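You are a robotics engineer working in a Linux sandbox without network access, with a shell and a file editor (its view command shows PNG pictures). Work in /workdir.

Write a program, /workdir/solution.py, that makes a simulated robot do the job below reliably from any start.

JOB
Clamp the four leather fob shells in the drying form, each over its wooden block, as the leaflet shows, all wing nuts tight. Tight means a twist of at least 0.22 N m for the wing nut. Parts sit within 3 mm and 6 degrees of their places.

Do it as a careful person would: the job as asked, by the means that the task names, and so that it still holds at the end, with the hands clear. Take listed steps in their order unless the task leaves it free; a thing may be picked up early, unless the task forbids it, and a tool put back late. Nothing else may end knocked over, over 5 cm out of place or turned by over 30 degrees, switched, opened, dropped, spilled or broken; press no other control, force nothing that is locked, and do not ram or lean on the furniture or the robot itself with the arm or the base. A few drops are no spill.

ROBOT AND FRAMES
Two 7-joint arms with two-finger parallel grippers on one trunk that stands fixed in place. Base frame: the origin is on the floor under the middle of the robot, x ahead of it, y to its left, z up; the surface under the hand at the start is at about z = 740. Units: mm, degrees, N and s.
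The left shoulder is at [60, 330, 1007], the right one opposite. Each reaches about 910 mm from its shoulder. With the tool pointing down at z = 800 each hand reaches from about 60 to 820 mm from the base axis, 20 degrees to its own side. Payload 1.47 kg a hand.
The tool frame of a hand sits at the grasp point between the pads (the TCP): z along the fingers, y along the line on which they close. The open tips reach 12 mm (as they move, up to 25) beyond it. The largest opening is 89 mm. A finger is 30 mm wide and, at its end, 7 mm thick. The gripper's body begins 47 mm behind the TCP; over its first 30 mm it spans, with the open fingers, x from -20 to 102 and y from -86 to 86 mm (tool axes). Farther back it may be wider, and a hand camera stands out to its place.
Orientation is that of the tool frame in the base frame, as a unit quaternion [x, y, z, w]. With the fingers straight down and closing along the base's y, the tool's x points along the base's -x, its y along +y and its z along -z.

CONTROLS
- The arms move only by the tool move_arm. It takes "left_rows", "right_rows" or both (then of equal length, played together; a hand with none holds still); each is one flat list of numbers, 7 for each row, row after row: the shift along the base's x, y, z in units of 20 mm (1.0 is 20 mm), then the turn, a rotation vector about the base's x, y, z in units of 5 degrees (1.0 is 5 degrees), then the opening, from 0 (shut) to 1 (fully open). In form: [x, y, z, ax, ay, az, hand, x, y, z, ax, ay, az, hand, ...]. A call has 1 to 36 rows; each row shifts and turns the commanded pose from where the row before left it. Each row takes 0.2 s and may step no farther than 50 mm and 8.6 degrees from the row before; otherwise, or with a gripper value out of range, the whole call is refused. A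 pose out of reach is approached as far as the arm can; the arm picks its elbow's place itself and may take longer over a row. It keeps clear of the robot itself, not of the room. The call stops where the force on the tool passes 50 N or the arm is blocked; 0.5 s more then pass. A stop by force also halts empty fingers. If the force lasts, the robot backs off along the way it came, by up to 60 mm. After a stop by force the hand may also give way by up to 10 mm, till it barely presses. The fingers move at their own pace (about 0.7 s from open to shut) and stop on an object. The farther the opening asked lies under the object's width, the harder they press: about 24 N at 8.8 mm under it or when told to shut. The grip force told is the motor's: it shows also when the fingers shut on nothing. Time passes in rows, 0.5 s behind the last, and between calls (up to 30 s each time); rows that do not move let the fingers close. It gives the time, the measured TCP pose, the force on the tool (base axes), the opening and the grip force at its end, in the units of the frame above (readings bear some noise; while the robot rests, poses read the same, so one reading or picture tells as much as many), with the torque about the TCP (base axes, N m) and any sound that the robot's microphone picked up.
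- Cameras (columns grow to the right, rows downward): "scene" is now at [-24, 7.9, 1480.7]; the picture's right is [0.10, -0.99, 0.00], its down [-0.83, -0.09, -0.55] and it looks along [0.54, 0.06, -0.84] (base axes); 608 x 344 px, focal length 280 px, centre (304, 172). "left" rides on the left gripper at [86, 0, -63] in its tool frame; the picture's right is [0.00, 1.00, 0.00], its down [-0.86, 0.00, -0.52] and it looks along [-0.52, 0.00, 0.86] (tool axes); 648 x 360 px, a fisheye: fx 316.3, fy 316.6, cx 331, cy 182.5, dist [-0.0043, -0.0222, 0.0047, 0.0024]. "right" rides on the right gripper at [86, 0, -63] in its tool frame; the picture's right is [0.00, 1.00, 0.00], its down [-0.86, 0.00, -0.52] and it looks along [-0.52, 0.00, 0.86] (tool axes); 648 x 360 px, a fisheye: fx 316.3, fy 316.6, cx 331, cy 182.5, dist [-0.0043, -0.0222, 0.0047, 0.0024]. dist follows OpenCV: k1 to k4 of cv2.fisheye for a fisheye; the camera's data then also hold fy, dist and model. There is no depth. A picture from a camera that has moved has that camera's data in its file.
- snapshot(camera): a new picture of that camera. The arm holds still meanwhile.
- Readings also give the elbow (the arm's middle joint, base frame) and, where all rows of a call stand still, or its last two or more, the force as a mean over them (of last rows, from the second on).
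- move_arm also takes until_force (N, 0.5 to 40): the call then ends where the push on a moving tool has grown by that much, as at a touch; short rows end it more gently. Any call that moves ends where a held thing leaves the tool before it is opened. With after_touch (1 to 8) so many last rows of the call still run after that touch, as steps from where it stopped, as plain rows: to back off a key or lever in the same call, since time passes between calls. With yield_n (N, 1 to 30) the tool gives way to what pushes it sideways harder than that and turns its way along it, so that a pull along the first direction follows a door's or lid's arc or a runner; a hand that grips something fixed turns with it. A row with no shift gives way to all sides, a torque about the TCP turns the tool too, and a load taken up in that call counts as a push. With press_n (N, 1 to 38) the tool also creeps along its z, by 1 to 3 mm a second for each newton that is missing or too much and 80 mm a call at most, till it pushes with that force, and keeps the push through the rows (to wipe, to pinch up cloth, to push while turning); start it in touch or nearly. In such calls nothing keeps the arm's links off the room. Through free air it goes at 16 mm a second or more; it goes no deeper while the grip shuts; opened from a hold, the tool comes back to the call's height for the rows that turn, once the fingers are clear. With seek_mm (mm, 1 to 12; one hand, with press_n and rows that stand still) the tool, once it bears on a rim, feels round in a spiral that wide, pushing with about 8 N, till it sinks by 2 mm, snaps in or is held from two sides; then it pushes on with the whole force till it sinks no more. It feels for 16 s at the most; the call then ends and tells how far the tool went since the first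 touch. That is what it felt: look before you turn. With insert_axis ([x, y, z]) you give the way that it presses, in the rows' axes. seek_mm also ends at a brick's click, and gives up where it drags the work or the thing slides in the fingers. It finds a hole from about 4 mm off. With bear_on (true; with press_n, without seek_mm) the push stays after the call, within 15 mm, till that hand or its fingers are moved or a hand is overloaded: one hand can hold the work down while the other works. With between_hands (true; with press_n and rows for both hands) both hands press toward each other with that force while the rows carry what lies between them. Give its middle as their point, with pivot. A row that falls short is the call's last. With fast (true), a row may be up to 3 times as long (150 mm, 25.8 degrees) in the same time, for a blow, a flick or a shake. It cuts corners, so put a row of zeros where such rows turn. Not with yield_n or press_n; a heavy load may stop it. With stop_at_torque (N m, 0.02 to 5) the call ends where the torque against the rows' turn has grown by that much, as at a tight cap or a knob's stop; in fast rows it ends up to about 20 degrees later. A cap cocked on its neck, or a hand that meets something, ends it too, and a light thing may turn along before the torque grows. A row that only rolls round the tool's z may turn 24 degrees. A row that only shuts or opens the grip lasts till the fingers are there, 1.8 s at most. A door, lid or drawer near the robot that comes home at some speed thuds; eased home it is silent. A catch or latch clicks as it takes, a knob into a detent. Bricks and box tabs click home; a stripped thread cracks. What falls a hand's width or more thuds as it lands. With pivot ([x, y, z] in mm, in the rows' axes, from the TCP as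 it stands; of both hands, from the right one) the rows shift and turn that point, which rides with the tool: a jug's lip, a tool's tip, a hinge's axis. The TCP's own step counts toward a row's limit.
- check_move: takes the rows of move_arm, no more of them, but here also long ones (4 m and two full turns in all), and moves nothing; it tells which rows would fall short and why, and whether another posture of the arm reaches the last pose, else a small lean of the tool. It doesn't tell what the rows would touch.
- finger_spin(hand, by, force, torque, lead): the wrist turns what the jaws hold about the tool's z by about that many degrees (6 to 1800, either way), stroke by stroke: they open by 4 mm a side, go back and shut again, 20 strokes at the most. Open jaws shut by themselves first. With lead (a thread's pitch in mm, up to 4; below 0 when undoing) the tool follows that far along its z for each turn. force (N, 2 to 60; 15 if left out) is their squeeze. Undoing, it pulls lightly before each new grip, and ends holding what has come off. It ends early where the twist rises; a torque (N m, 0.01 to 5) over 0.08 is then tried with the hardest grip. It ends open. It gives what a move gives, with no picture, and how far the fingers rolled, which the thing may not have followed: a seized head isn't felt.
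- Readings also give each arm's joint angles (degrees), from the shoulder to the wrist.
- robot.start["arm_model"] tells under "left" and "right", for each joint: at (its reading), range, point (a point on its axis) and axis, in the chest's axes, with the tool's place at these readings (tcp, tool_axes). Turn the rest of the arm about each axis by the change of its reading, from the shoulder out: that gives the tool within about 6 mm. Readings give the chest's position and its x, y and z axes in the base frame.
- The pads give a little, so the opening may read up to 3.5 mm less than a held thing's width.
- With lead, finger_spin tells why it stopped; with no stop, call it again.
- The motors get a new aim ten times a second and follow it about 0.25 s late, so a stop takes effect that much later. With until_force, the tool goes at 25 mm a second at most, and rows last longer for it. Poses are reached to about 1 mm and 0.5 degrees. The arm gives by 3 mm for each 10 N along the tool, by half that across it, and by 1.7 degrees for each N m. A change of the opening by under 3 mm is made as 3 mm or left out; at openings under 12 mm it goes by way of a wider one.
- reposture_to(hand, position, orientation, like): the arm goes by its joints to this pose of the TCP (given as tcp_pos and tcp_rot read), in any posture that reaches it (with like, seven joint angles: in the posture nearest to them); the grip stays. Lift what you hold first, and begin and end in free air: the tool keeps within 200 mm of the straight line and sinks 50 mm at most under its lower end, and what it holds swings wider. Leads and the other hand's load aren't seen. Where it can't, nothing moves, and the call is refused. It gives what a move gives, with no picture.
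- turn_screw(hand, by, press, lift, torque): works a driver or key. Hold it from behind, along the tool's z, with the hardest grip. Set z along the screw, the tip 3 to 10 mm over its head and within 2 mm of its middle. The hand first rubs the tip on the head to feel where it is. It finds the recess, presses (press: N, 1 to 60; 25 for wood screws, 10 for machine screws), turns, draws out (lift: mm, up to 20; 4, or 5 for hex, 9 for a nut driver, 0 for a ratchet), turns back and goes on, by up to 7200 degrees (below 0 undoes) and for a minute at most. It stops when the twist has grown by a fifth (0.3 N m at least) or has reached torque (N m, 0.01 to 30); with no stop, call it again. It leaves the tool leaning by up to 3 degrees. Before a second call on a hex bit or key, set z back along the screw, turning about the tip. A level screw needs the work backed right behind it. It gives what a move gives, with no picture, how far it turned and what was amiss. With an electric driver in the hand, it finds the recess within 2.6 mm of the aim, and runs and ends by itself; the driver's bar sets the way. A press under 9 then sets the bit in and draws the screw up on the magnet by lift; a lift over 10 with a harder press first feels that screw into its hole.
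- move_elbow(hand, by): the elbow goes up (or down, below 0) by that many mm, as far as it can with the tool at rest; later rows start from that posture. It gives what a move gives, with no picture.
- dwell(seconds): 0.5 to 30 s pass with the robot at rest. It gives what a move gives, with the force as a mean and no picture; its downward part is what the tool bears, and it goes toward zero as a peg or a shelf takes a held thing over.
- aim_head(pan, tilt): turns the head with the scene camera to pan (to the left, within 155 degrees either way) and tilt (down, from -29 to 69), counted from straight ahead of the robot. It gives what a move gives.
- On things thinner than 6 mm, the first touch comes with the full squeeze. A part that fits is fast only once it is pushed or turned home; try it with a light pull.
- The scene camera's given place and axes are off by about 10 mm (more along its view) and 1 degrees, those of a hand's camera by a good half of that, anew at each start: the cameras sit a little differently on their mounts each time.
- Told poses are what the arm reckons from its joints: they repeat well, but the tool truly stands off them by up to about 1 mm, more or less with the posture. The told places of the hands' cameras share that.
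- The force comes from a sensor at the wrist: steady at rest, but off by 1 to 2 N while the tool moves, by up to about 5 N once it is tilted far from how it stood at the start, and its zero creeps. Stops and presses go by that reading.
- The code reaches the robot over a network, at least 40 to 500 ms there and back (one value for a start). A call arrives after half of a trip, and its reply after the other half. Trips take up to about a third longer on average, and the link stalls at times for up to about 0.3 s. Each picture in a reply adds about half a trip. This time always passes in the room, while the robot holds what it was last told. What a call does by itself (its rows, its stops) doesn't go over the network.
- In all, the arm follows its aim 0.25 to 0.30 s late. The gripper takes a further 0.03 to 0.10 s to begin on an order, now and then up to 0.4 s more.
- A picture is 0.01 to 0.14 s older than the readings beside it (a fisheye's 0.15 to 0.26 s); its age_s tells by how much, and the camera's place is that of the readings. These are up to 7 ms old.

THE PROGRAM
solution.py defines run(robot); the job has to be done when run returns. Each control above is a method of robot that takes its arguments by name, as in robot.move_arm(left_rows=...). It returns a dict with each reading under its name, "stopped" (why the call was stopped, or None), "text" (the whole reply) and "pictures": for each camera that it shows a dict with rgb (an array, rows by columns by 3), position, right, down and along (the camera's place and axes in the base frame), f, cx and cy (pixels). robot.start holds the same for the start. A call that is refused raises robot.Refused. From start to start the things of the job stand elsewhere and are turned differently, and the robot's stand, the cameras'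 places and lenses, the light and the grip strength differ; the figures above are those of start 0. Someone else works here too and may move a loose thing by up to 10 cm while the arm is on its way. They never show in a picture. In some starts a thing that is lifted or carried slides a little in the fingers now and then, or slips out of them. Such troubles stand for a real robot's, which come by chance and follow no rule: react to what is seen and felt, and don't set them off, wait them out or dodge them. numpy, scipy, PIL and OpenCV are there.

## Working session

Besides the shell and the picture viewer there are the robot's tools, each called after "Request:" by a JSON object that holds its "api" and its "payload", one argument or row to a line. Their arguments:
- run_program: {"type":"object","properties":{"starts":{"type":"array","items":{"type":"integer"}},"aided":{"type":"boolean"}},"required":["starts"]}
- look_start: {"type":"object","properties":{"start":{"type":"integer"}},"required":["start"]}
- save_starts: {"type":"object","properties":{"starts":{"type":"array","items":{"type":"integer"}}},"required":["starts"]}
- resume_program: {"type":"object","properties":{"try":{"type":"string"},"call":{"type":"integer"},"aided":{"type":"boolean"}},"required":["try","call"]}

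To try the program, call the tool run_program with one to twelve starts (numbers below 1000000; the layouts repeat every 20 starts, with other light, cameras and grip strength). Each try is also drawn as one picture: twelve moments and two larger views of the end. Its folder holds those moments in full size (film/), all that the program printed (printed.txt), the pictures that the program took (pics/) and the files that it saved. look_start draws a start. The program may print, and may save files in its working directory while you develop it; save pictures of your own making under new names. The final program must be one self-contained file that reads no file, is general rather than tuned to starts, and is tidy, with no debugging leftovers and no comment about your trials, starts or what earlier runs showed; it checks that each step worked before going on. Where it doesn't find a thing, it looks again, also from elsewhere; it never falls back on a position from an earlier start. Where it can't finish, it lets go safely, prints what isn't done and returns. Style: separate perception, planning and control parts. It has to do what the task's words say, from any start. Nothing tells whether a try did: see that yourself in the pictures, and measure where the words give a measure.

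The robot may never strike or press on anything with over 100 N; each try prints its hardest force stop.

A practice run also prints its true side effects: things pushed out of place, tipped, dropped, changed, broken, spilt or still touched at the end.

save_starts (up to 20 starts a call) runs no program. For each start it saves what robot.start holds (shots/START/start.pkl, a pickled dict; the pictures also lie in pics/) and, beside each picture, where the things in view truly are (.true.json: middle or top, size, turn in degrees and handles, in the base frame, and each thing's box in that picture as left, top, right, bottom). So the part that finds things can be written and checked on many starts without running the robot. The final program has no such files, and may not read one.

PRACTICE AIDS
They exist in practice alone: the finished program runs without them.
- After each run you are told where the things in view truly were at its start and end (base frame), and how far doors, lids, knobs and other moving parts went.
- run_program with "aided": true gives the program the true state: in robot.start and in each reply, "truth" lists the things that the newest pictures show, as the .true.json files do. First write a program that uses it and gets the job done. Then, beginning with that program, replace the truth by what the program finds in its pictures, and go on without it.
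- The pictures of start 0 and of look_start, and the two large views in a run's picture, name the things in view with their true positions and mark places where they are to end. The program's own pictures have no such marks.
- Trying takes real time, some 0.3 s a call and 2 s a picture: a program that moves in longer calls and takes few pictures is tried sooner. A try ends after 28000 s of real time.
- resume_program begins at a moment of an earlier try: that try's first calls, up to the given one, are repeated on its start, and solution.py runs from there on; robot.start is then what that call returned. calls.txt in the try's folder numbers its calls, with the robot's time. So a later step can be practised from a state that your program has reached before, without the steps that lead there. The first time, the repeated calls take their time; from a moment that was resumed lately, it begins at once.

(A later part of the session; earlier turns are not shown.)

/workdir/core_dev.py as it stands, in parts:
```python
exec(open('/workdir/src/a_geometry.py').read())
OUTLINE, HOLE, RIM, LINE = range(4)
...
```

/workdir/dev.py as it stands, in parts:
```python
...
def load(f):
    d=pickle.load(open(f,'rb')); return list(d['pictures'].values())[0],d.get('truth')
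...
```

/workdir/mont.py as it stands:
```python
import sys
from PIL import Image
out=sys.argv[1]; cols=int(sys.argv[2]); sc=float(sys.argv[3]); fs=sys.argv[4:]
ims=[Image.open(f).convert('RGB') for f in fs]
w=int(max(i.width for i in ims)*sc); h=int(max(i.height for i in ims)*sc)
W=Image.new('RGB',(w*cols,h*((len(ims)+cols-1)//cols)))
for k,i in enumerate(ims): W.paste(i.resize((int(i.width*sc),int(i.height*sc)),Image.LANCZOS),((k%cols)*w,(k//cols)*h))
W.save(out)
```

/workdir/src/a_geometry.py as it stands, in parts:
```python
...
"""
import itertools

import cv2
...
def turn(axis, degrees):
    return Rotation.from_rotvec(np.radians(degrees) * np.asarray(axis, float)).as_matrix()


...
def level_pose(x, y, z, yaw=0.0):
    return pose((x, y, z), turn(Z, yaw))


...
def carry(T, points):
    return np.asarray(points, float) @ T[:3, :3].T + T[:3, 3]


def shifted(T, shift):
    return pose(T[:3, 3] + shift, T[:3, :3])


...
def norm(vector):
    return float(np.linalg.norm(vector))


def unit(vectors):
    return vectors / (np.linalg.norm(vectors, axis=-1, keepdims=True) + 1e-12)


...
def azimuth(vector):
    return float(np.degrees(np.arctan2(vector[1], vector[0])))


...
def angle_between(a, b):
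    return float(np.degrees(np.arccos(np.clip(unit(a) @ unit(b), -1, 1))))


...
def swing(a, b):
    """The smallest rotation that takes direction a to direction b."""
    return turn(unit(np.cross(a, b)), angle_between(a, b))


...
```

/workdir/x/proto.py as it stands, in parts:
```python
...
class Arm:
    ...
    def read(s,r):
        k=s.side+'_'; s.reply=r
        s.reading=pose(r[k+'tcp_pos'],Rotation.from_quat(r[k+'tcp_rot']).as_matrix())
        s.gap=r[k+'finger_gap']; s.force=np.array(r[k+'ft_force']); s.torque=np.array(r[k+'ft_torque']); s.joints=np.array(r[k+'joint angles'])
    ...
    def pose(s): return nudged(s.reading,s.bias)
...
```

Request:
{"api": "run_program", "payload": {
  "starts": [2],
  "aided": true
}}

```text
start 2: the program ran to its end; ended at 31 s after 85 calls; force stops 0; side effects: none; picture: runs/010_start2/film.png
truly, at the start (base frame, mm): drying form base middle [476.0, 31.0, 762.0], turned -84.0 degrees; oval form block middle [398.0, 295.0, 753.0], turned 99.0 degrees; square form block middle [233.0, 320.0, 753.0], turned -124.0 degrees; square form block middle [332.0, 242.0, 751.0], turned 169.0 degrees; oval form block middle [488.0, 246.0, 752.0], turned 114.0 degrees; oval leather shell middle [416.0, 425.0, 755.0], turned 90.0 degrees; square leather shell middle [514.0, 446.0, 755.0], turned 95.0 degrees; square leather shell middle [343.0, 425.0, 755.0], turned -90.0 degrees; oval leather shell middle [270.0, 425.0, 755.0], turned -90.0 degrees; clamp frame middle [288.0, 44.0, 759.0], turned -83.0 degrees; brass washer middle [284.0, -190.0, 756.0], turned 90.0 degrees; brass washer middle [348.0, -190.0, 756.0], turned 90.0 degrees; brass washer middle [412.0, -190.0, 756.0], turned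 90.0 degrees; brass washer middle [476.0, -190.0, 756.0], turned 90.0 degrees; wing nut middle [488.0, -271.0, 754.0], turned 75.0 degrees; wing nut middle [348.0, -260.0, 757.0], turned 82.0 degrees
truly, at the end (base frame, mm): drying form base middle [476.0, 31.0, 762.0], turned -84.0 degrees; oval form block middle [398.0, 295.0, 753.0], turned 99.0 degrees; square form block middle [233.0, 320.0, 753.0], turned -124.0 degrees; square form block middle [332.0, 242.0, 751.0], turned 169.0 degrees; oval form block middle [488.0, 246.0, 752.0], turned 114.0 degrees; oval leather shell middle [416.0, 425.0, 755.0], turned 90.0 degrees; square leather shell middle [514.0, 446.0, 755.0], turned 95.0 degrees; square leather shell middle [343.0, 425.0, 755.0], turned -90.0 degrees; oval leather shell middle [270.0, 425.0, 755.0], turned -90.0 degrees; clamp frame middle [288.0, 44.0, 759.0], turned -83.0 degrees; brass washer middle [284.0, -190.0, 756.0], turned 90.0 degrees; brass washer middle [348.0, -190.0, 756.0], turned 90.0 degrees; brass washer middle [412.0, -190.0, 756.0], turned 90.0 degrees; brass washer middle [476.0, -190.0, 756.0], turned 90.0 degrees; wing nut middle [488.0, -271.0, 754.0], turned 75.0 degrees; wing nut middle [348.0, -260.0, 757.0], turned 82.0 degrees
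: 0, 'foot_top_z': [754.0, 758.0]}, {'name': 'brass washer', 'centre': [476.0, -190.0, 756.0], 'size': [24.0, 24.0, 4.0], 'yaw': 90.0, 'tilt': 0, 'foot_top_z': [754.0, 758.0]}, {'name': 'wing nut', 'centre': [488.0, -271.0, 754.0], 'size': [38.0, 17.0, 22.0], 'yaw': 75.0, 'tilt': 90, 'foot_top_z': [746.0, 763.0]}, {'name': 'wing nut', 'centre': [348.0, -260.0, 757.0], 'size': [38.0, 17.0, 22.0], 'yaw': 82.0, 'tilt': 0, 'foot_top_z': [746.0, 768.0]}], 'pictures': {}}
L 330 0 [(230, ' row 3 (row 3: joint 2, 4 at its end (1 is at the shoulder); short by 11.0 mm and 0.0 degrees; another posture of the arm r')]
L 330 -90 [(230, ' row 3 (row 3: joint 2, 4 at its end (1 is at the shoulder); short by 21.0 mm and 0.0 degrees; another posture of the arm r')]
L 330 90 [(230, ' row 3 (row 3: joint 4 at its end (1 is at the shoulder); short by 11.0 mm and 0.0 degrees; another posture of the arm reac')]
L 330 180 []
L 200 0 [(170, ' row 3 (row 3: joint 4 at its end (1 is at the shoulder); short by 11.0 mm and 0.0 degrees; another posture of the arm reac')]
L 200 -90 [(170, ' row 3 (row 3: joint 2, 4 at its end (1 is at the shoulder); short by 21.0 mm and 0.0 degrees; another posture of the arm r')]
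L 200 90 [(200, " row 3 (row 3: the arm would meet the robot's body; short by 14.0 mm and 0.0 degrees; another posture of the arm reaches th")]
L 200 180 [(170, ' row 3 (row 3: joint 4 at its end (1 is at the shoulder); short by 11.0 mm and 0.0 degrees; another posture of the arm reac')]
L 50 0 []
L 50 -90 []
L 50 90 []
L 50 180 []
R (330, 0) 0 ['', '', ": row 3 (row 3: the arm would meet the robot's body; short by 40.0 mm and 0.0 degrees; another posture "]
R (330, -100) 0 ['', ": row 3 (row 3: the arm would meet the robot's body; short by 17.0 mm and 0.0 degrees; another posture ", ": row 2, 3 (row 2: the arm would meet the robot's body; short by 7.0 mm and 5.0 degrees; no clear postu"]
R (270, -50) 0 ['', ': row 2, 3 (row 2: joint 6 at its end (1 is at the shoulder); short by 18.0 mm and 7.0 degrees; another', ": row 2, 3 (row 2: the arm would meet the robot's body; short by 10.0 mm and 5.0 degrees; no clear post"]
R (400, -100) 50 ['', '', '']
R (400, -100) -50 ['', '', '']
R (500, -450) 20 ['', '', '']
R (450, 0) 0 ['', '', '']
R (350, 100) 0 ['', '', '']
R (330, 0) -50 ['', '', '']
[20.9] right lean p [399.3 -80.5 860.8] face 35.8 gap 88.9 grip 0.0 F [-0.5  0.3  0.4] T [-0.06  0.   -0.09] q7 11.2 None 
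[ 55.8  34.9 -17.6 166.3   2.4 -89.2  11.2] [190.1, -165.8, 1219.1]
```

```bash
cd /workdir; head -c 900 runs/010_start2/printed.txt; echo; python3 mont.py v/m.png 2 1.3 runs/010_start2/scene.png runs/010_start2/side.png runs/010_start2/side2.png; sed -n 60,68p runs/008_start0/printed.txt | cut -c1-200; tail -22 runs/008_start0/calls.txt; python3 - <<'E'
import pickle
d=pickle.load(open('/workdir/shots/0/start.pkl','rb')); print([(j['at'],j['range']) for j in (d['arm_model']['right']['joints'] if 'joints' in d['arm_model']['right'] else [])]); 
print({tuple(pickle.load(open(f'/workdir/shots/{s}/start.pkl','rb'))['chest position']) for s in range(20)})
E
```

```text
[-0.0, -0.0, 1007.0]
[3.6] right park p [ 453.7 -399.5  979.9] face -10.3 gap 88.9 grip 0.0 F [-0.5  0.2  0.4] T [-0.02 -0.07 -0.01] q7 0.2 None 
[-10.1 -13.6   0.1 129.1   0.   64.7   0.2] [42.0, -327.1, 1303.8]
[7.6] left park p [422.4 498.8 980.1] face 25.1 gap 88.9 grip 0.1 F [0.1 0.1 0.1] T [-0.01  0.01 -0.01] q7 0.5 None 
[-22.2 -13.7  -2.7 129.1  -0.4  64.7   0.5] [41.7, 325.0, 1304.0]
{'stopped': None, 'text': 'every row is in reach', 'every row is in reach': '', 'truth': [{'name': 'drying form base', 'centre': [476.0, 31.0, 762.0], 'size': [260.0, 150.0, 45.0], 'yaw': -84.0, 'tilt': 0, 'foot_top_z': [740.0, 785.0]}, {'name': 'oval form block', 'centre': [398.0, 295.0, 753.0], 'size': [56.0, 34.0, 14.0], 'yaw': 99.0, 'tilt': 0, 'foot_top_z': [746.0, 760.0]}, {'name': 'square form block', 'centre': [233.0, 320.0, 753.0], 'size': [52.0, 33.0, 14.0], 'yaw': -124.0, 'tilt': 0, 'foot_
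seen [  0.31  -1.34   0.47  -0.65  -0.05 -25.6 ]
[{'name': 'wing nut', 'centre': [415.0, -462.0, 748.0], 'size': [38.0, 17.0, 22.0], 'yaw': 164.0, 'tilt': 90, 'foot_top_z': [740.0, 757.0]}, {'name': 'wing nut', 'centre': [391.0, -362.0, 757.0], 'siz
   >> right joints allow a turn about the tool's z of: [160.0, -260.0] {'stopped': None, "right joints allow a turn about the tool's z of": [160.0, -260.0]}
[416.9] right stroke p [ 578.51 -154.21  814.26] face -30.3 gap 38.0 grip 24.3 F [ 0.  -3.1 -0.2] T [ 0.08 -0.06  0.03] q7 29.1 None 
[421.7] right regrip p [ 578.41 -153.81  813.86] face 150.0 gap 38.0 grip 23.7 F [-0.6 -0.8  0.3] T [ 0.07 -0.04  0.  ] q7 -135.8 None 
   >> right joints allow a turn about the tool's z of: [160.0, -260.0] {'stopped': None, "right joints allow a turn about the tool's z of": [160.0, -260.0]}
[425.3] right stroke p [ 578.41 -153.81  812.96] face -30.4 gap 38.0 grip 23.5 F [-0.1 -3.4  0.1] T [ 0.09 -0.02  0.04] q7 29.3 None 
[430.8] right regrip p [ 578.61 -153.71  813.26] face 150.2 gap 38.0 grip 23.5 F [-0.2 -1.1  0.1] T [ 0.12 -0.02  0.  ] q7 -136.1 None 
[{'name': 'wing nut', 'centre': [415.0, -462.0, 748.0], 'size': [38.0, 17.0, 22.0], 'yaw': 164.0, 'tilt': 90, 'foot_top_z': [740.0, 757.0]}, {'name': 'wing nut', 'centre': [391.0, -362.0, 757.0], 'siz
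262 388.3 s move_arm
263 389.5 s move_arm
264 390.9 s move_arm
265 392.8 s move_arm
266 394.0 s move_arm
267 394.3 s snapshot
268 399.6 s move_arm
269 399.8 s snapshot
270 401.0 s move_arm
271 401.3 s snapshot
272 403.0 s move_arm
273 413.2 s move_arm
274 413.5 s snapshot
275 416.9 s move_arm
276 418.1 s move_arm
277 420.5 s move_arm
278 421.7 s move_arm
279 425.3 s move_arm
280 426.5 s move_arm
281 429.0 s move_arm
282 430.8 s move_arm
283 431.1 s snapshot
[]
{(0.0, -0.0, 1006.9), (0.0, -0.1, 1007.1), (-0.1, 0.2, 1007.0), (-0.1, -0.3, 1006.8), (-0.0, 0.1, 1007.0), (-0.1, -0.1, 1007.0), (-0.0, 0.0, 1007.1), (-0.3, -0.0, 1007.1), (-0.1, 0.2, 1007.1), (0.0, -0.0, 1007.2), (0.1, -0.1, 1007.0), (0.2, 0.1, 1006.8), (-0.0, -0.0, 1007.0), (0.1, -0.2, 1007.0), (0.1, 0.1, 1006.9), (-0.1, 0.0, 1006.9)}
```

View /workdir/v/m.png

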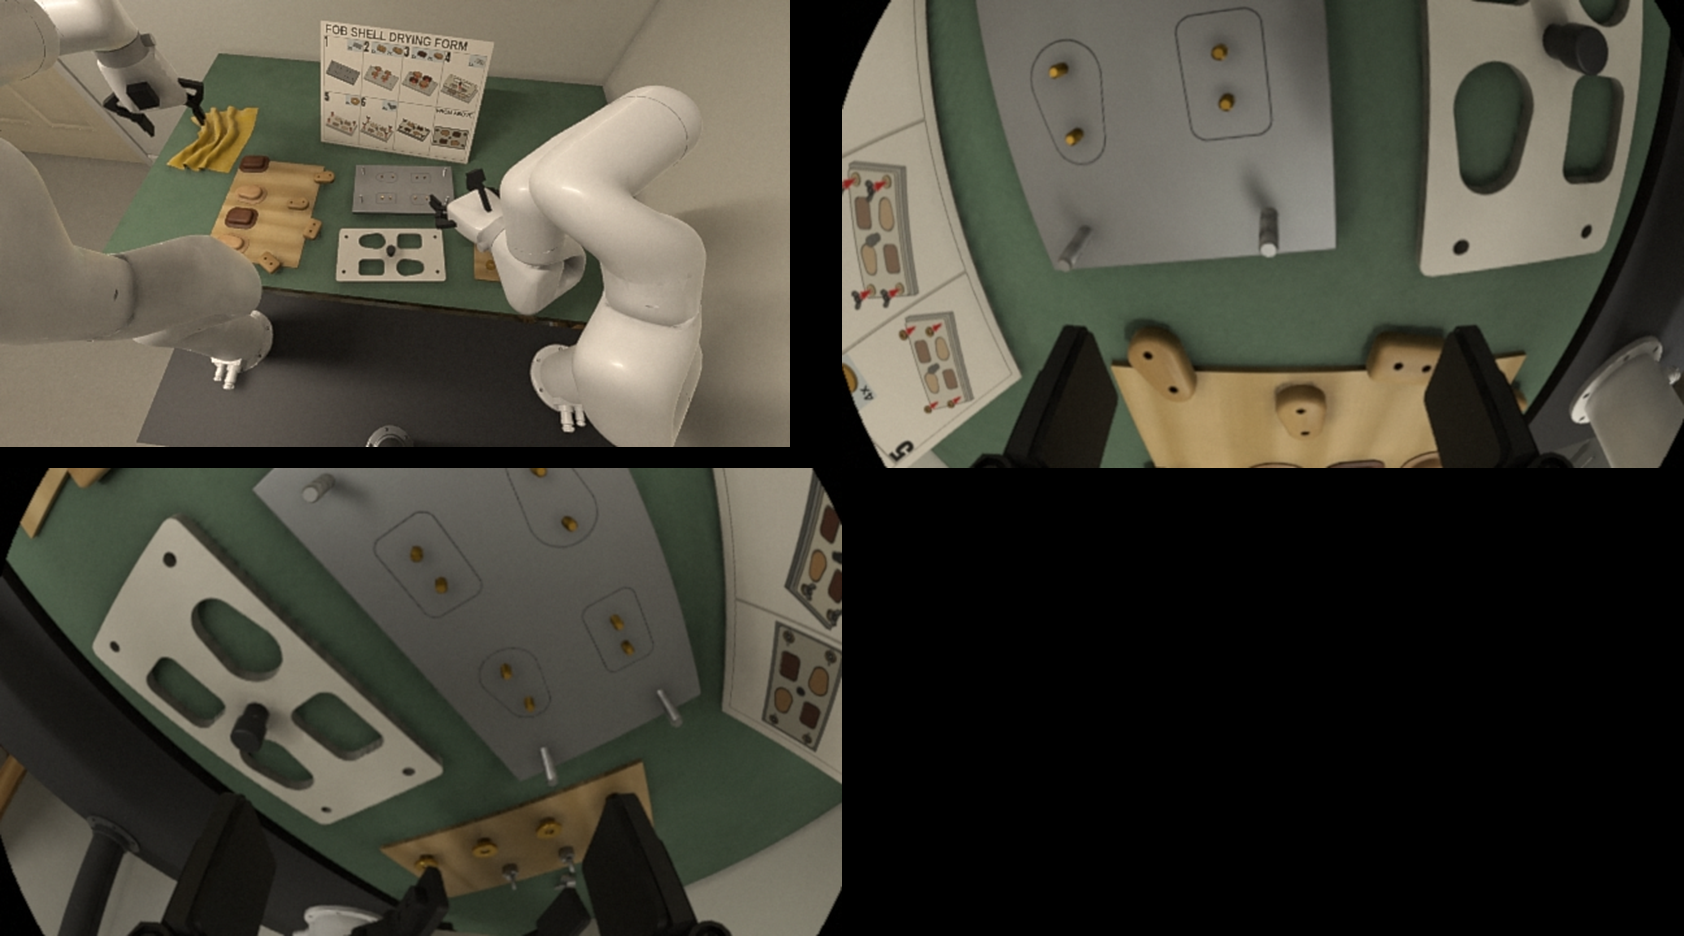

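```bash
cd /workdir; python3 - <<'E'
import pickle
d=pickle.load(open('/workdir/shots/0/start.pkl','rb')); m=d['arm_model']['right']
print({k:(v if k!='joints' else None) for k,v in m.items()})
E
cat > t20.py <<'E'
from lib import *
SHOULDER={'left':np.array([60,330,1007.]),'right':np.array([60,-330,1007.])}
def posture(side,tool):
    along=tool[:3,2]; point=tool[:3,3]-247*along-SHOULDER[side]; offset=unit(point*(1,1,0))
    for _ in range(5):
        wrist=point-76*offset; stretch=norm(wrist); out=unit(wrist*(1,1,0))
        at_wrist=np.degrees(np.arccos(np.clip((351.2**2+stretch**2-297.7**2)/(2*351.2*stretch),-1,1)))
        slope=np.radians(90-angle_between(wrist,Z)-at_wrist-12.75)
        forearm=out*np.cos(slope)+Z*np.sin(slope); offset=unit(forearm-along*(forearm@along))
    return stretch,angle_between(forearm,along),-azimuth(tool[:3,:3].T@offset),wrist+SHOULDER[side]
for f in sorted(glob.glob('runs/009_start2[35]/*_*.pkl')):
    d=pickle.load(open(f,'rb')); side=os.path.basename(f).split('_')[0]
    T=pose(d[side+'_tcp_pos'],Rotation.from_quat(d[side+'_tcp_rot']).as_matrix())
    print(f[-20:],np.array(posture(side,T)[:3]),d[side+'_joint angles'])
E
python3 t20.py
```

```text
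{'at': [81.16, -33.16, -45.45, 115.88, -22.96, 88.87, -138.8], 'range': [[-175.0, 175.0], [-116.0, 118.0], [-175.0, 175.0], [-3.0, 181.0], [-175.0, 175.0], [-95.0, 178.0], [-175.0, 175.0]], 'point': [[60.0, -330.0, 0.0], [60.0, -330.0, 0.0], [35.4, -488.4, 245.3], [77.1, -463.6, 265.4], [355.5, -259.5, 329.9], [355.5, -259.5, 329.9], [412.6, -209.4, 232.9]], 'axis': [[0.0, 0.0, 1.0], [-0.9881, 0.1536, 0.0], [-0.084, -0.5405, 0.8372], [-0.6016, 0.6973, 0.3898], [0.7514, 0.6595, -0.0201], [-0.6597, 0.7516, -0.0003], [-0.0001, -0.0005, -1.0]], 'slides': [False, False, False, False, False, False, False], 'tcp': [412.6, -209.5, 83.1], 'tool_axes': [[-1.0, -0.0013, 0.0001], [-0.0013, 1.0, -0.0005], [-0.0001, -0.0005, -1.0]]}Traceback (most recent call last):
  File "/workdir/t20.py", line 13, in <module>
    T=pose(d[side+'_tcp_pos'],Rotation.from_quat(d[side+'_tcp_rot']).as_matrix())
           ~^^^^^^^^^^^^^^^^^
KeyError: 'left_tcp_pos'
```

```bash
cd /workdir; python3 - <<'E'
import pickle
d=pickle.load(open('runs/009_start23/left_s0.pkl','rb')); print(list(d), {k:v for k,v in d['pictures']['left'].items() if k!='rgb'})
E
grep -h "survey\|base" runs/009_start23/printed.txt | cut -c1-170
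```

```text
['stopped', 'text', 'taken', 'truth', 'pictures', 'gap', 'correction'] {'position': array([ 539.8,  223. , 1060.1]), 'right': array([ 1.    ,  0.0036, -0.    ]), 'down': array([ 0.0036, -0.9737,  0.2276]), 'along': array([ 8.000e-04, -2.276e-01, -9.737e-01]), 'f': 316.3, 'cx': 331.0, 'cy': 182.5, 'fy': 316.6, 'dist': array([-0.0043, -0.0222,  0.0047,  0.0024]), 'model': 'fisheye', 'age_s': 0.157}
[28.2] left base p [576.72  62.88 960.74] face 139.5 gap 88.8 grip 0.1 F [ 0.   0.  -0.2] T [0.   0.01 0.  ] q7 169.9 None 
[31.2] left survey p [540.24 161.02 974.14] face 90.1 gap 88.8 grip 0.1 F [-0.3  0.2  0. ] T [-0.02 -0.04 -0.04] q7 123.1 None 
[34.3] left survey p [540.13 309.87 973.48] face 90.0 gap 88.8 grip 0.0 F [-0.3  0.   0.6] T [-0.03 -0.05 -0.03] q7 107.9 None 
[36.6] left survey p [539.6  460.38 973.35] face 89.9 gap 88.8 grip 0.0 F [-0.2  0.3  0.1] T [-0.05 -0.03 -0.03] q7 91.1 None 
[61.2] right base p [563.79  41.7  957.42] face -136.2 gap 88.8 grip 0.1 F [-0.3 -0.2 -0.6] T [ 0.02 -0.01 -0.01] q7 171.2 None 
[68.5] right survey p [488.96 -88.45 973.21] face 89.7 gap 88.8 grip 0.0 F [-0.2  0.2 -0.1] T [-0.02 -0.02  0.  ] q7 -77.3 None 
[70.9] right survey p [ 489.65 -239.85  973.73] face 89.9 gap 88.8 grip 0.1 F [-0.2  0.1 -0.1] T [-0.01 -0.02 -0.01] q7 -94.7 None 
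[73.2] right survey p [ 489.77 -389.78  973.19] face 90.1 gap 88.8 grip 0.1 F [ 0.   0.4 -0.1] T [-0.05 -0.01  0.  ] q7 -112.7 None 
```

```bash
cd /workdir; python3 - <<'E'
exec(open('t20.py').read().split('for f in sorted')[0])
def hp(place,facing,lean=0): return pose(place,turn(Z,facing)@np.diag([1.,-1,-1])@turn(Y,lean))
for side,p,f,l,q in(('left',(540,161,974),90,18,123.1),('left',(540,460,973),90,18,91.1),('right',(489,-88,973),90,18,-77.3),('right',(490,-390,973),90,18,-112.7),('left',(577,63,961),139.5,15,169.9),('right',(454,-399.5,980),-10,0,0),
   ('right',(330,150,765),90,70,0),('right',(280,100,765),120,70,0),('right',(330,-50,765),-90,70,0),('right',(330,-50,765),-60,70,0),('right',(500,-400,765),-90,70,0),('right',(650,-250,765),90,70,0),('right',(400,-450,765),-120,70,0),('left',(330,50,765),-120,70,0),('left',(400,400,765),90,82,0),('left',(400,200,765),-100,82,0)):
    r=posture(side,hp(p,f,l)); print(side,p,f,l,np.array(r[:3]),r[3],q)
E
```

```text
left (540, 161, 974) 90 18 [ 511.27   76.39 -121.69] [ 475.33  122.64 1221.25] 123.1
left (540, 460, 973) 90 18 [454.97  61.72 -91.7 ] [ 464.03  385.8  1208.6 ] 91.1
right (489, -88, 973) 90 18 [432.22  55.55 -77.73] [ 414.74 -179.7  1202.91] -77.3
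right (490, -390, 973) 90 18 [ 430.96   69.51 -113.98] [ 420.55 -436.97 1217.45] -112.7
left (577, 63, 961) 139.5 15 [ 608.81   93.73 -168.33] [ 560.96   56.48 1218.85] 169.9
right (454, -399.5, 980) -10 0 [391.7   64.56  -0.  ] [ 379.16 -386.3  1227.  ] 0
right (330, 150, 765) 90 70 [ 382.55   58.53 -167.06] [312.9  -56.78 919.07] 0
right (280, 100, 765) 120 70 [ 395.24   68.5  -161.29] [362.46 -92.   917.05] 0
right (330, -50, 765) -90 70 [553.74 105.45 162.69] [307.37 157.29 917.66] 0
right (330, -50, 765) -60 70 [477.78  89.63 159.71] [203.28 116.7  916.45] 0
right (500, -400, 765) -90 70 [443.04  78.69 157.57] [ 470.89 -191.91  915.45] 0
right (650, -250, 765) 90 70 [ 566.98   83.28 -140.76] [ 601.83 -462.    904.72] 0
right (400, -450, 765) -120 70 [438.86  85.34 162.4 ] [ 483.73 -258.93  917.54] 0
left (330, 50, 765) -120 70 [377.65  74.88 164.44] [415.77 239.59 918.24] 0
left (400, 400, 765) 90 82 [ 390.09   86.68 -170.81] [387.78 165.84 873.66] 0
left (400, 200, 765) -100 82 [403.5   87.35 169.12] [426.45 433.16 873.27] 0
```

```bash
cd /workdir; df -h . | tail -1; ls runs/010_start2/pics; cat runs/010_start2/pics/*left.json | head -c 700; tail -5 runs/010_start2/calls.txt
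cat > src/b_shapes.py <<'E'


# ======================================================================================
# Shapes: what the parts look like and where they belong
# ======================================================================================

# Kinds of edge: a body's outline, the rim of a bright face, an engraved line, a dark hole, a shaded wall.
OUTLINE, RIM, LINE, HOLE, SHADE = range(5)


def outline(circles, grow=0.0, step=2.5):
    """Points and outward normals round the convex hull of circles (x, y, r), given anticlockwise."""
    circles = np.array(circles, float)
    sides = [0.0]
    if len(circles) > 1:
        runs = np.roll(circles, -1, 0) - circles
        sides = np.arctan2(runs[:, 1], runs[:, 0]) - np.arccos(-runs[:, 2] / np.hypot(runs[:, 0], runs[:, 1]))
    points, normals = [], []
    for i, (x, y, r) in enumerate(circles):
        sweep = (sides[i] - sides[i - 1]) % (2 * np.pi) or 2 * np.pi
        count = int(max(sweep * r / step, sweep * 3) + 1)
        angles = sides[i - 1] + sweep * (np.arange(count) + 0.5) / count
        normals.append(np.c_[np.cos(angles), np.sin(angles)])
        points.append((x, y) + (r + grow) * normals[-1])
        if len(circles) > 1:
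            side = np.array([np.cos(sides[i]), np.sin(sides[i])])
            ends = [c[:2] + (c[2] + grow) * side for c in (circles[i], circles[(i + 1) % len(circles)])]
            count = int(norm(ends[1] - ends[0]) / step + 1)
            points.append(np.linspace(*ends, 2 * count + 1)[1::2])
            normals.append(np.tile(side, (count, 1)))
    return np.vstack(points), np.vstack(normals)


def oblong(length, width, radius):
    corners = ((1, 1), (-1, 1), (-1, -1), (1, -1))
    return [(i * (length / 2 - radius), j * (width / 2 - radius), radius) for i, j in corners]


def disc(radius, x=0.0, y=0.0):
    return [(x, y, radius)]


def placed(circles, T):
    return [(*carry(T, (x, y, 0))[:2], r) for x, y, r in circles]


def at_height(points, z):
    return np.c_[points, np.full(len(points), z)]


def solid(circles, profile):
    """A convex body as a stack of outlines; the profile lists (height, growth)."""
    return np.vstack([at_height(outline(circles, grow)[0], z) for z, grow in profile])


def box(xs, ys, zs, step=1000.0):
    """The corners of a box, or points all through it at about the given step."""
    runs = [np.linspace(low, high, int(np.ceil((high - low) / step)) + 1) for low, high in (xs, ys, zs)]
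    return np.array(list(itertools.product(*runs)))


def domed(bottom, top, fillet, grow=0.0):
    angles = np.radians([0, 20, 40, 60, 75, 90])
    return [(bottom, grow)] + [(top - fillet * (1 - np.sin(a)), grow - fillet * (1 - np.cos(a))) for a in angles]


def mark(circles, z, style, grow=0.0, face=1, cut_out=False, step=2.5):
    """An edge on a level face, as rows of point, normal, the side it is seen from, and style."""
    points, normals = outline(circles, grow, step)
    normals = at_height(-normals if cut_out else normals, 0)
    return np.c_[at_height(points, z), normals, np.full(len(points), face), np.full(len(points), style)]


@dataclass(eq=False)
class Shape:
    """Convex bodies, the edges that show on them, and how the thing lies and is held."""

    name: str
    colour: np.ndarray
    bodies: list
    marks: list = ()
    drawn: list = None  # The bodies whose outlines show; all, if left out.
    dome: np.ndarray = None  # A body that shows dark against the others too.
    period: float = 360  # It looks the same after this turn about its z.
    usual_sides: tuple = ((0, 0, -1),)  # The sides on which it is laid out,
    other_sides: tuple = ()  # and those on which it may land.
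    topple: float = 70  # Let go at this tilt or less, it falls upright.
    waist: tuple = (0, 0, 0)  # The point between the pads,
    grip_height: float = 0  # the height of the fingertips over its foot,
    closings: tuple = ((90, 0),)  # and the headings along which the fingers may close, with their costs.

    def __post_init__(self):
        self.drawn = self.bodies if self.drawn is None else self.drawn
        self.marks = np.vstack([np.zeros((0, 8)), *self.marks])
        self.points = np.vstack(self.bodies)
        self.middle = (self.points.min(0) + self.points.max(0)) / 2
        self.radius = np.linalg.norm(self.points[:, :2], axis=1).max()

    def bottom(self, T):
        return carry(T, self.points)[:, 2].min()

    def centre(self, T):
        return carry(T, self.middle)

    def resting(self, rotation, level, place=(0, 0)):
        """The pose in which the shape, so turned, rests on that level with its middle over the place."""
        T = pose(-rotation @ self.middle, rotation)
        return shifted(T, (place[0], place[1], level - self.bottom(T)))

    def twins(self, T):
        """The poses in which the shape looks just as it does at T."""
        return [T @ level_pose(0, 0, 0, yaw) for yaw in np.arange(0, 360, self.period)]

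    def twin_nearest(self, T, other):
        return max(self.twins(T), key=lambda twin: twin[:3, 0] @ other[:3, 0])


# Colours are (log red / green, log green / blue), counted from the colour of the mat.
MAT, GREY, WOOD, TAN, BROWN, BRASS = np.array(
    [(0, 0), (0.19, -0.14), (0.37, 0.21), (0.38, 0.14), (0.54, 0.10), (0.43, 0.62)])

FOOTPRINT = {"square": oblong(52, 33, 7), "oval": [(-10.0, 0, 17.4), (16.6, 0, 13.0)]}
PIN_OFFSET = {"square": 10.0, "oval": 15.0}
PERIOD = {"square": 180, "oval": 360}
WAIST = {"square": (0, 0, 7), "oval": (-8, 0, 7)}
LONG_SIDES = {"square": ((0, 1, 0),), "oval": ((0.17, 1, 0), (0.17, -1, 0))}

# The origin of the base is in the middle of its top face, that of every other shape in its underside.
BASE_THICKNESS, FLANGE, FRAME_THICKNESS, WASHER_THICKNESS = 16.0, 3.0, 10.0, 4.0
PIN_RADIUS, PIN_HEIGHT, STUD_HEIGHT, BLOCK_HEIGHT, SHELL_HEIGHT = 2.6, 10.0, 29.2, 14.0, 17.0
HUB_RADIUS, HUB_HEIGHT, WING_SPAN, LEAD_IN, THREAD_PITCH = 8.3, 11.0, 38.0, 5.0, 1.25
FRAME_TOP = FLANGE + FRAME_THICKNESS
WASHER_TOP = FRAME_TOP + WASHER_THICKNESS
SEATS = [("oval", level_pose(44, -34, 0)), ("square", level_pose(45, 34, 0)),
         ("oval", level_pose(-44, 34, 0, 180)), ("square", level_pose(-45, -34, 0))]
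STUDS = [(108, 45), (-108, -45), (108, -45), (-108, 45)]


def block_shape(form):
    marks = [mark(disc(3.1, x), z, HOLE, face=face, step=1.0)
             for x in (-PIN_OFFSET[form], PIN_OFFSET[form]) for z, face in ((BLOCK_HEIGHT, 1), (0, -1))]
    return Shape(form + " block", WOOD, [solid(FOOTPRINT[form], domed(0, BLOCK_HEIGHT, 5.3))], marks,
                 period=PERIOD[form], other_sides=((0, 0, 1), *LONG_SIDES[form]),
                 waist=WAIST[form], grip_height=3.5, closings=((90, 0), (0, 3)))


def shell_shape(form):
    flange = solid(FOOTPRINT[form], [(0, 13.1), (FLANGE, 13.1)])
    dome = solid(FOOTPRINT[form], [(FLANGE, 4.3)] + domed(FLANGE, SHELL_HEIGHT, 8.0, 3.0))
    hollow = mark(FOOTPRINT[form], 0, HOLE, grow=0.5, face=-1)
    return Shape(form + " shell", BROWN if form == "square" else TAN, [flange, dome], [hollow], dome=dome,
                 period=PERIOD[form], other_sides=((0, 0, 1),), topple=73,
                 waist=WAIST[form], grip_height=1.0, closings=((90, 0), (0, 3)))


def stud_body(x, y, foot=0.0):
    return solid(disc(3.9, x, y), [(foot, 0), (STUD_HEIGHT - 1, 0), (STUD_HEIGHT, -0.9)])


def base_shape():
    plate = oblong(260, 150, 0.3)
    pins = [solid(placed(disc(PIN_RADIUS, x), seat), domed(0, PIN_HEIGHT, 1.5))
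            for form, seat in SEATS for x in (-PIN_OFFSET[form], PIN_OFFSET[form])]
    marks = [mark(plate, 0, RIM, step=3.0)] + [mark(placed(FOOTPRINT[form], seat), 0, LINE) for form, seat in SEATS]
    bodies = [solid(plate, [(-BASE_THICKNESS, 0), (0, 0)])] + pins + [stud_body(x, y) for x, y in STUDS]
    return Shape("base", GREY, bodies, marks, drawn=pins, period=180)


def frame_shape():
    plate, top = oblong(250, 135, 7.7), FRAME_THICKNESS
    knob = solid(disc(10.5), [(top, -2), (top + 13, 0), (top + 28, 0)])
    marks = [mark(plate, top, RIM, step=3.0)]
    marks += [mark(placed(FOOTPRINT[form], seat), top, RIM, grow=4.6, cut_out=True) for form, seat in SEATS]
    marks += [mark(disc(4.6, x, y), top, RIM, cut_out=True) for x, y in STUDS]
    return Shape("frame", GREY, [solid(plate, [(0, 0), (top, 0)]), knob], marks, drawn=[], period=180,
                 grip_height=top + 5, closings=((90, 0), (60, 2), (120, 2), (0, 4)))


def washer_shape():
    body = solid(disc(12.1), [(0, -0.4), (0.5, 0), (WASHER_THICKNESS - 0.5, 0), (WASHER_THICKNESS, -0.4)])
    holes = [mark(disc(4.5), z, HOLE, face=face, step=1.0) for z, face in ((WASHER_THICKNESS, 1), (0, -1))]
    return Shape("washer", BRASS, [body], holes, period=30, grip_height=-1.5,
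                 closings=tuple((heading, 0) for heading in range(0, 180, 30)))


def nut_shape():
    wing = np.array([(7, 3.2), (10.6, 3.2), (17.3, 9.8), (19, 13), (19, 19.4), (16.6, 22), (12.4, 22),
                     (10.4, 20.5), (6.4, 11.5)])
    wings = [np.vstack([np.c_[side * wing[:, 0], np.full(len(wing), y), wing[:, 1]] for y in (-1.7, 1.7)])
             for side in (-1, 1)]
    hub = solid(disc(HUB_RADIUS), [(0, 0), (HUB_HEIGHT, -0.2)])
    holes = [mark(disc(4.3), z, HOLE, face=face, step=1.0) for z, face in ((HUB_HEIGHT - 0.5, 1), (0, -1))]
    return Shape("wing nut", GREY, [hub] + wings, holes, period=180,
                 usual_sides=((0, 0, -1), (0, 1, 0), (0, 1, 0.6)), other_sides=((0, 0, 1),), topple=28,
                 waist=(0, 0, 16), grip_height=8.0, closings=((0, 0),))


def leaflet_shape():
    """A sheet that leans back on a prop; the origin is in the middle of its foot, and x points behind it."""
    half, run, height, depth = 212, 153, 265, 205
    sheet = np.array([(x, y, z) for y in (-half, half) for x, z in ((0, 0), (run, height))], float)
    slices = [box((run * low, depth), (-half, half), (height * low, height * (low + 0.025)))
              for low in np.arange(0, 1, 0.025)]
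    return Shape("leaflet", GREY, slices, drawn=[sheet])


BLOCK = {form: block_shape(form) for form in FOOTPRINT}
SHELL = {form: shell_shape(form) for form in FOOTPRINT}
BASE, FRAME, WASHER, NUT, LEAFLET = base_shape(), frame_shape(), washer_shape(), nut_shape(), leaflet_shape()
STUD = Shape("stud", GREY, [stud_body(0, 0, WASHER_TOP + 2)])
SMALL_PARTS = [*BLOCK.values(), *SHELL.values(), WASHER, NUT]


@dataclass(eq=False)
class Place:
    """Where a part belongs in the base's frame, and how far over that it meets what guides it."""

    shape: Shape
    pose: np.ndarray
    entry: float
    on_stud: bool = False

    def poses(self):
        return (WASHER if self.on_stud else self.shape).twins(self.pose)


STEPS = {
    "blocks": [Place(BLOCK[form], seat, PIN_HEIGHT) for form, seat in SEATS],
    "shells": [Place(SHELL[form], seat, BLOCK_HEIGHT) for form, seat in SEATS],
    "frame": [Place(FRAME, level_pose(0, 0, FLANGE), STUD_HEIGHT - FLANGE)],
    "washers": [Place(WASHER, level_pose(x, y, FRAME_TOP), STUD_HEIGHT - FRAME_TOP, True) for x, y in STUDS],
    "wing nuts": [Place(NUT, level_pose(x, y, STUD_HEIGHT - LEAD_IN), LEAD_IN, True) for x, y in STUDS],
}

FULL_GAP = 88.8


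def fingertip(gap):
    """How far the tips reach beyond the TCP: the fingers swing on arms."""
    return float(np.interp(gap, (0, 18, 27, 40, 53, 71, 89), (24.4, 25.2, 25.0, 24.1, 22.5, 18.3, 12.3)))


@functools.lru_cache(None)
def finger_bodies(gap, step=1000.0):
    """The two fingers in the tool frame."""
    tip, half = fingertip(gap), gap / 2
    finger = [box((-15, 15), (half, half + 7), (tip - 24, tip), step),
              box((-15, 15), (half, half + 13), (tip - 52, tip - 22), 2 * step),
              box((-18, 18), (max(half - 12, 0), half + 24), (-50, tip - 50), 3 * step)]
    return finger + [body * (1, -1, 1) for body in finger]


def finger_points(gap):
    return np.vstack(finger_bodies(round(gap), 5.0))


# The hand behind its fingers, in the tool frame: linkage, camera, palm and wrist.
HAND_POINTS = np.vstack([box((-20, 20), (-78, 78), (-85, -47), 16), box((62, 102), (-24, 24), (-90, -47), 12),
                         box((-42, 42), (-68, 68), (-150, -85), 22), box((-50, 50), (-50, 50), (-300, -150), 25)])
E
python3 - <<'E'
p='/workdir/src/a_geometry.py'; s=open(p).read()
s=s.replace("import itertools\n","import functools\nimport itertools\nfrom dataclasses import dataclass\n")
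s=s.replace("return turn(unit(np.cross(a, b)), angle_between(a, b))","return turn(unit(np.cross(a, b) + 1e-6 * X), angle_between(a, b))")
s=s.replace("unit(a) @ unit(b)","unit(np.asarray(a, float)) @ unit(np.asarray(b, float))") if False else s
s=s.replace('''def unit(vectors):
    return vectors / (np.linalg.norm(vectors, axis=-1, keepdims=True) + 1e-12)''','''def unit(vectors):
    return np.divide(vectors, np.linalg.norm(vectors, axis=-1, keepdims=True) + 1e-12)''')
open(p,'w').write(s)
E
```

```text
/dev/vda        252G  2.1G   80G   3% /
000_left.json
000_left.png
000_right.json
000_right.png
000_scene.json
000_scene.png
084_scene.json
084_scene.png
086_left.json
086_left.png
089_left.json
089_left.png
{"position": [343.1, 286.9, 1102.6], "right": [-0.0029, 1.0, 0.001], "down": [0.8562, 0.0019, 0.5166], "along": [0.5166, 0.0024, -0.8562], "f": 316.3, "cx": 331.0, "cy": 182.5, "fy": 316.6, "dist": [-0.0043, -0.0222, 0.0047, 0.0024], "model": "fisheye", "age_s": 0.206}{"position": [419.5, 44.2, 924.0], "right": [-1.0, -0.0014, -0.0059], "down": [-0.0043, 0.8572, 0.515], "along": [0.0043, 0.515, -0.8572], "f": 316.3, "cx": 331.0, "cy": 182.5, "fy": 316.6, "dist": [-0.0043, -0.0222, 0.0047, 0.0024], "model": "fisheye", "age_s": 0.182}{"position": [477.3, 144.0, 947.2], "right": [0.8673, -0.4977, 0.0034], "down": [-0.3779, -0.6541, 0.6552], "along": [-0.3238, -0.5696, -0.7554], "f": 316.3, "cx"81 21.0 s snapshot
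82 25.2 s move_arm
83 25.3 s snapshot
84 30.7 s move_arm
85 30.8 s snapshot
```

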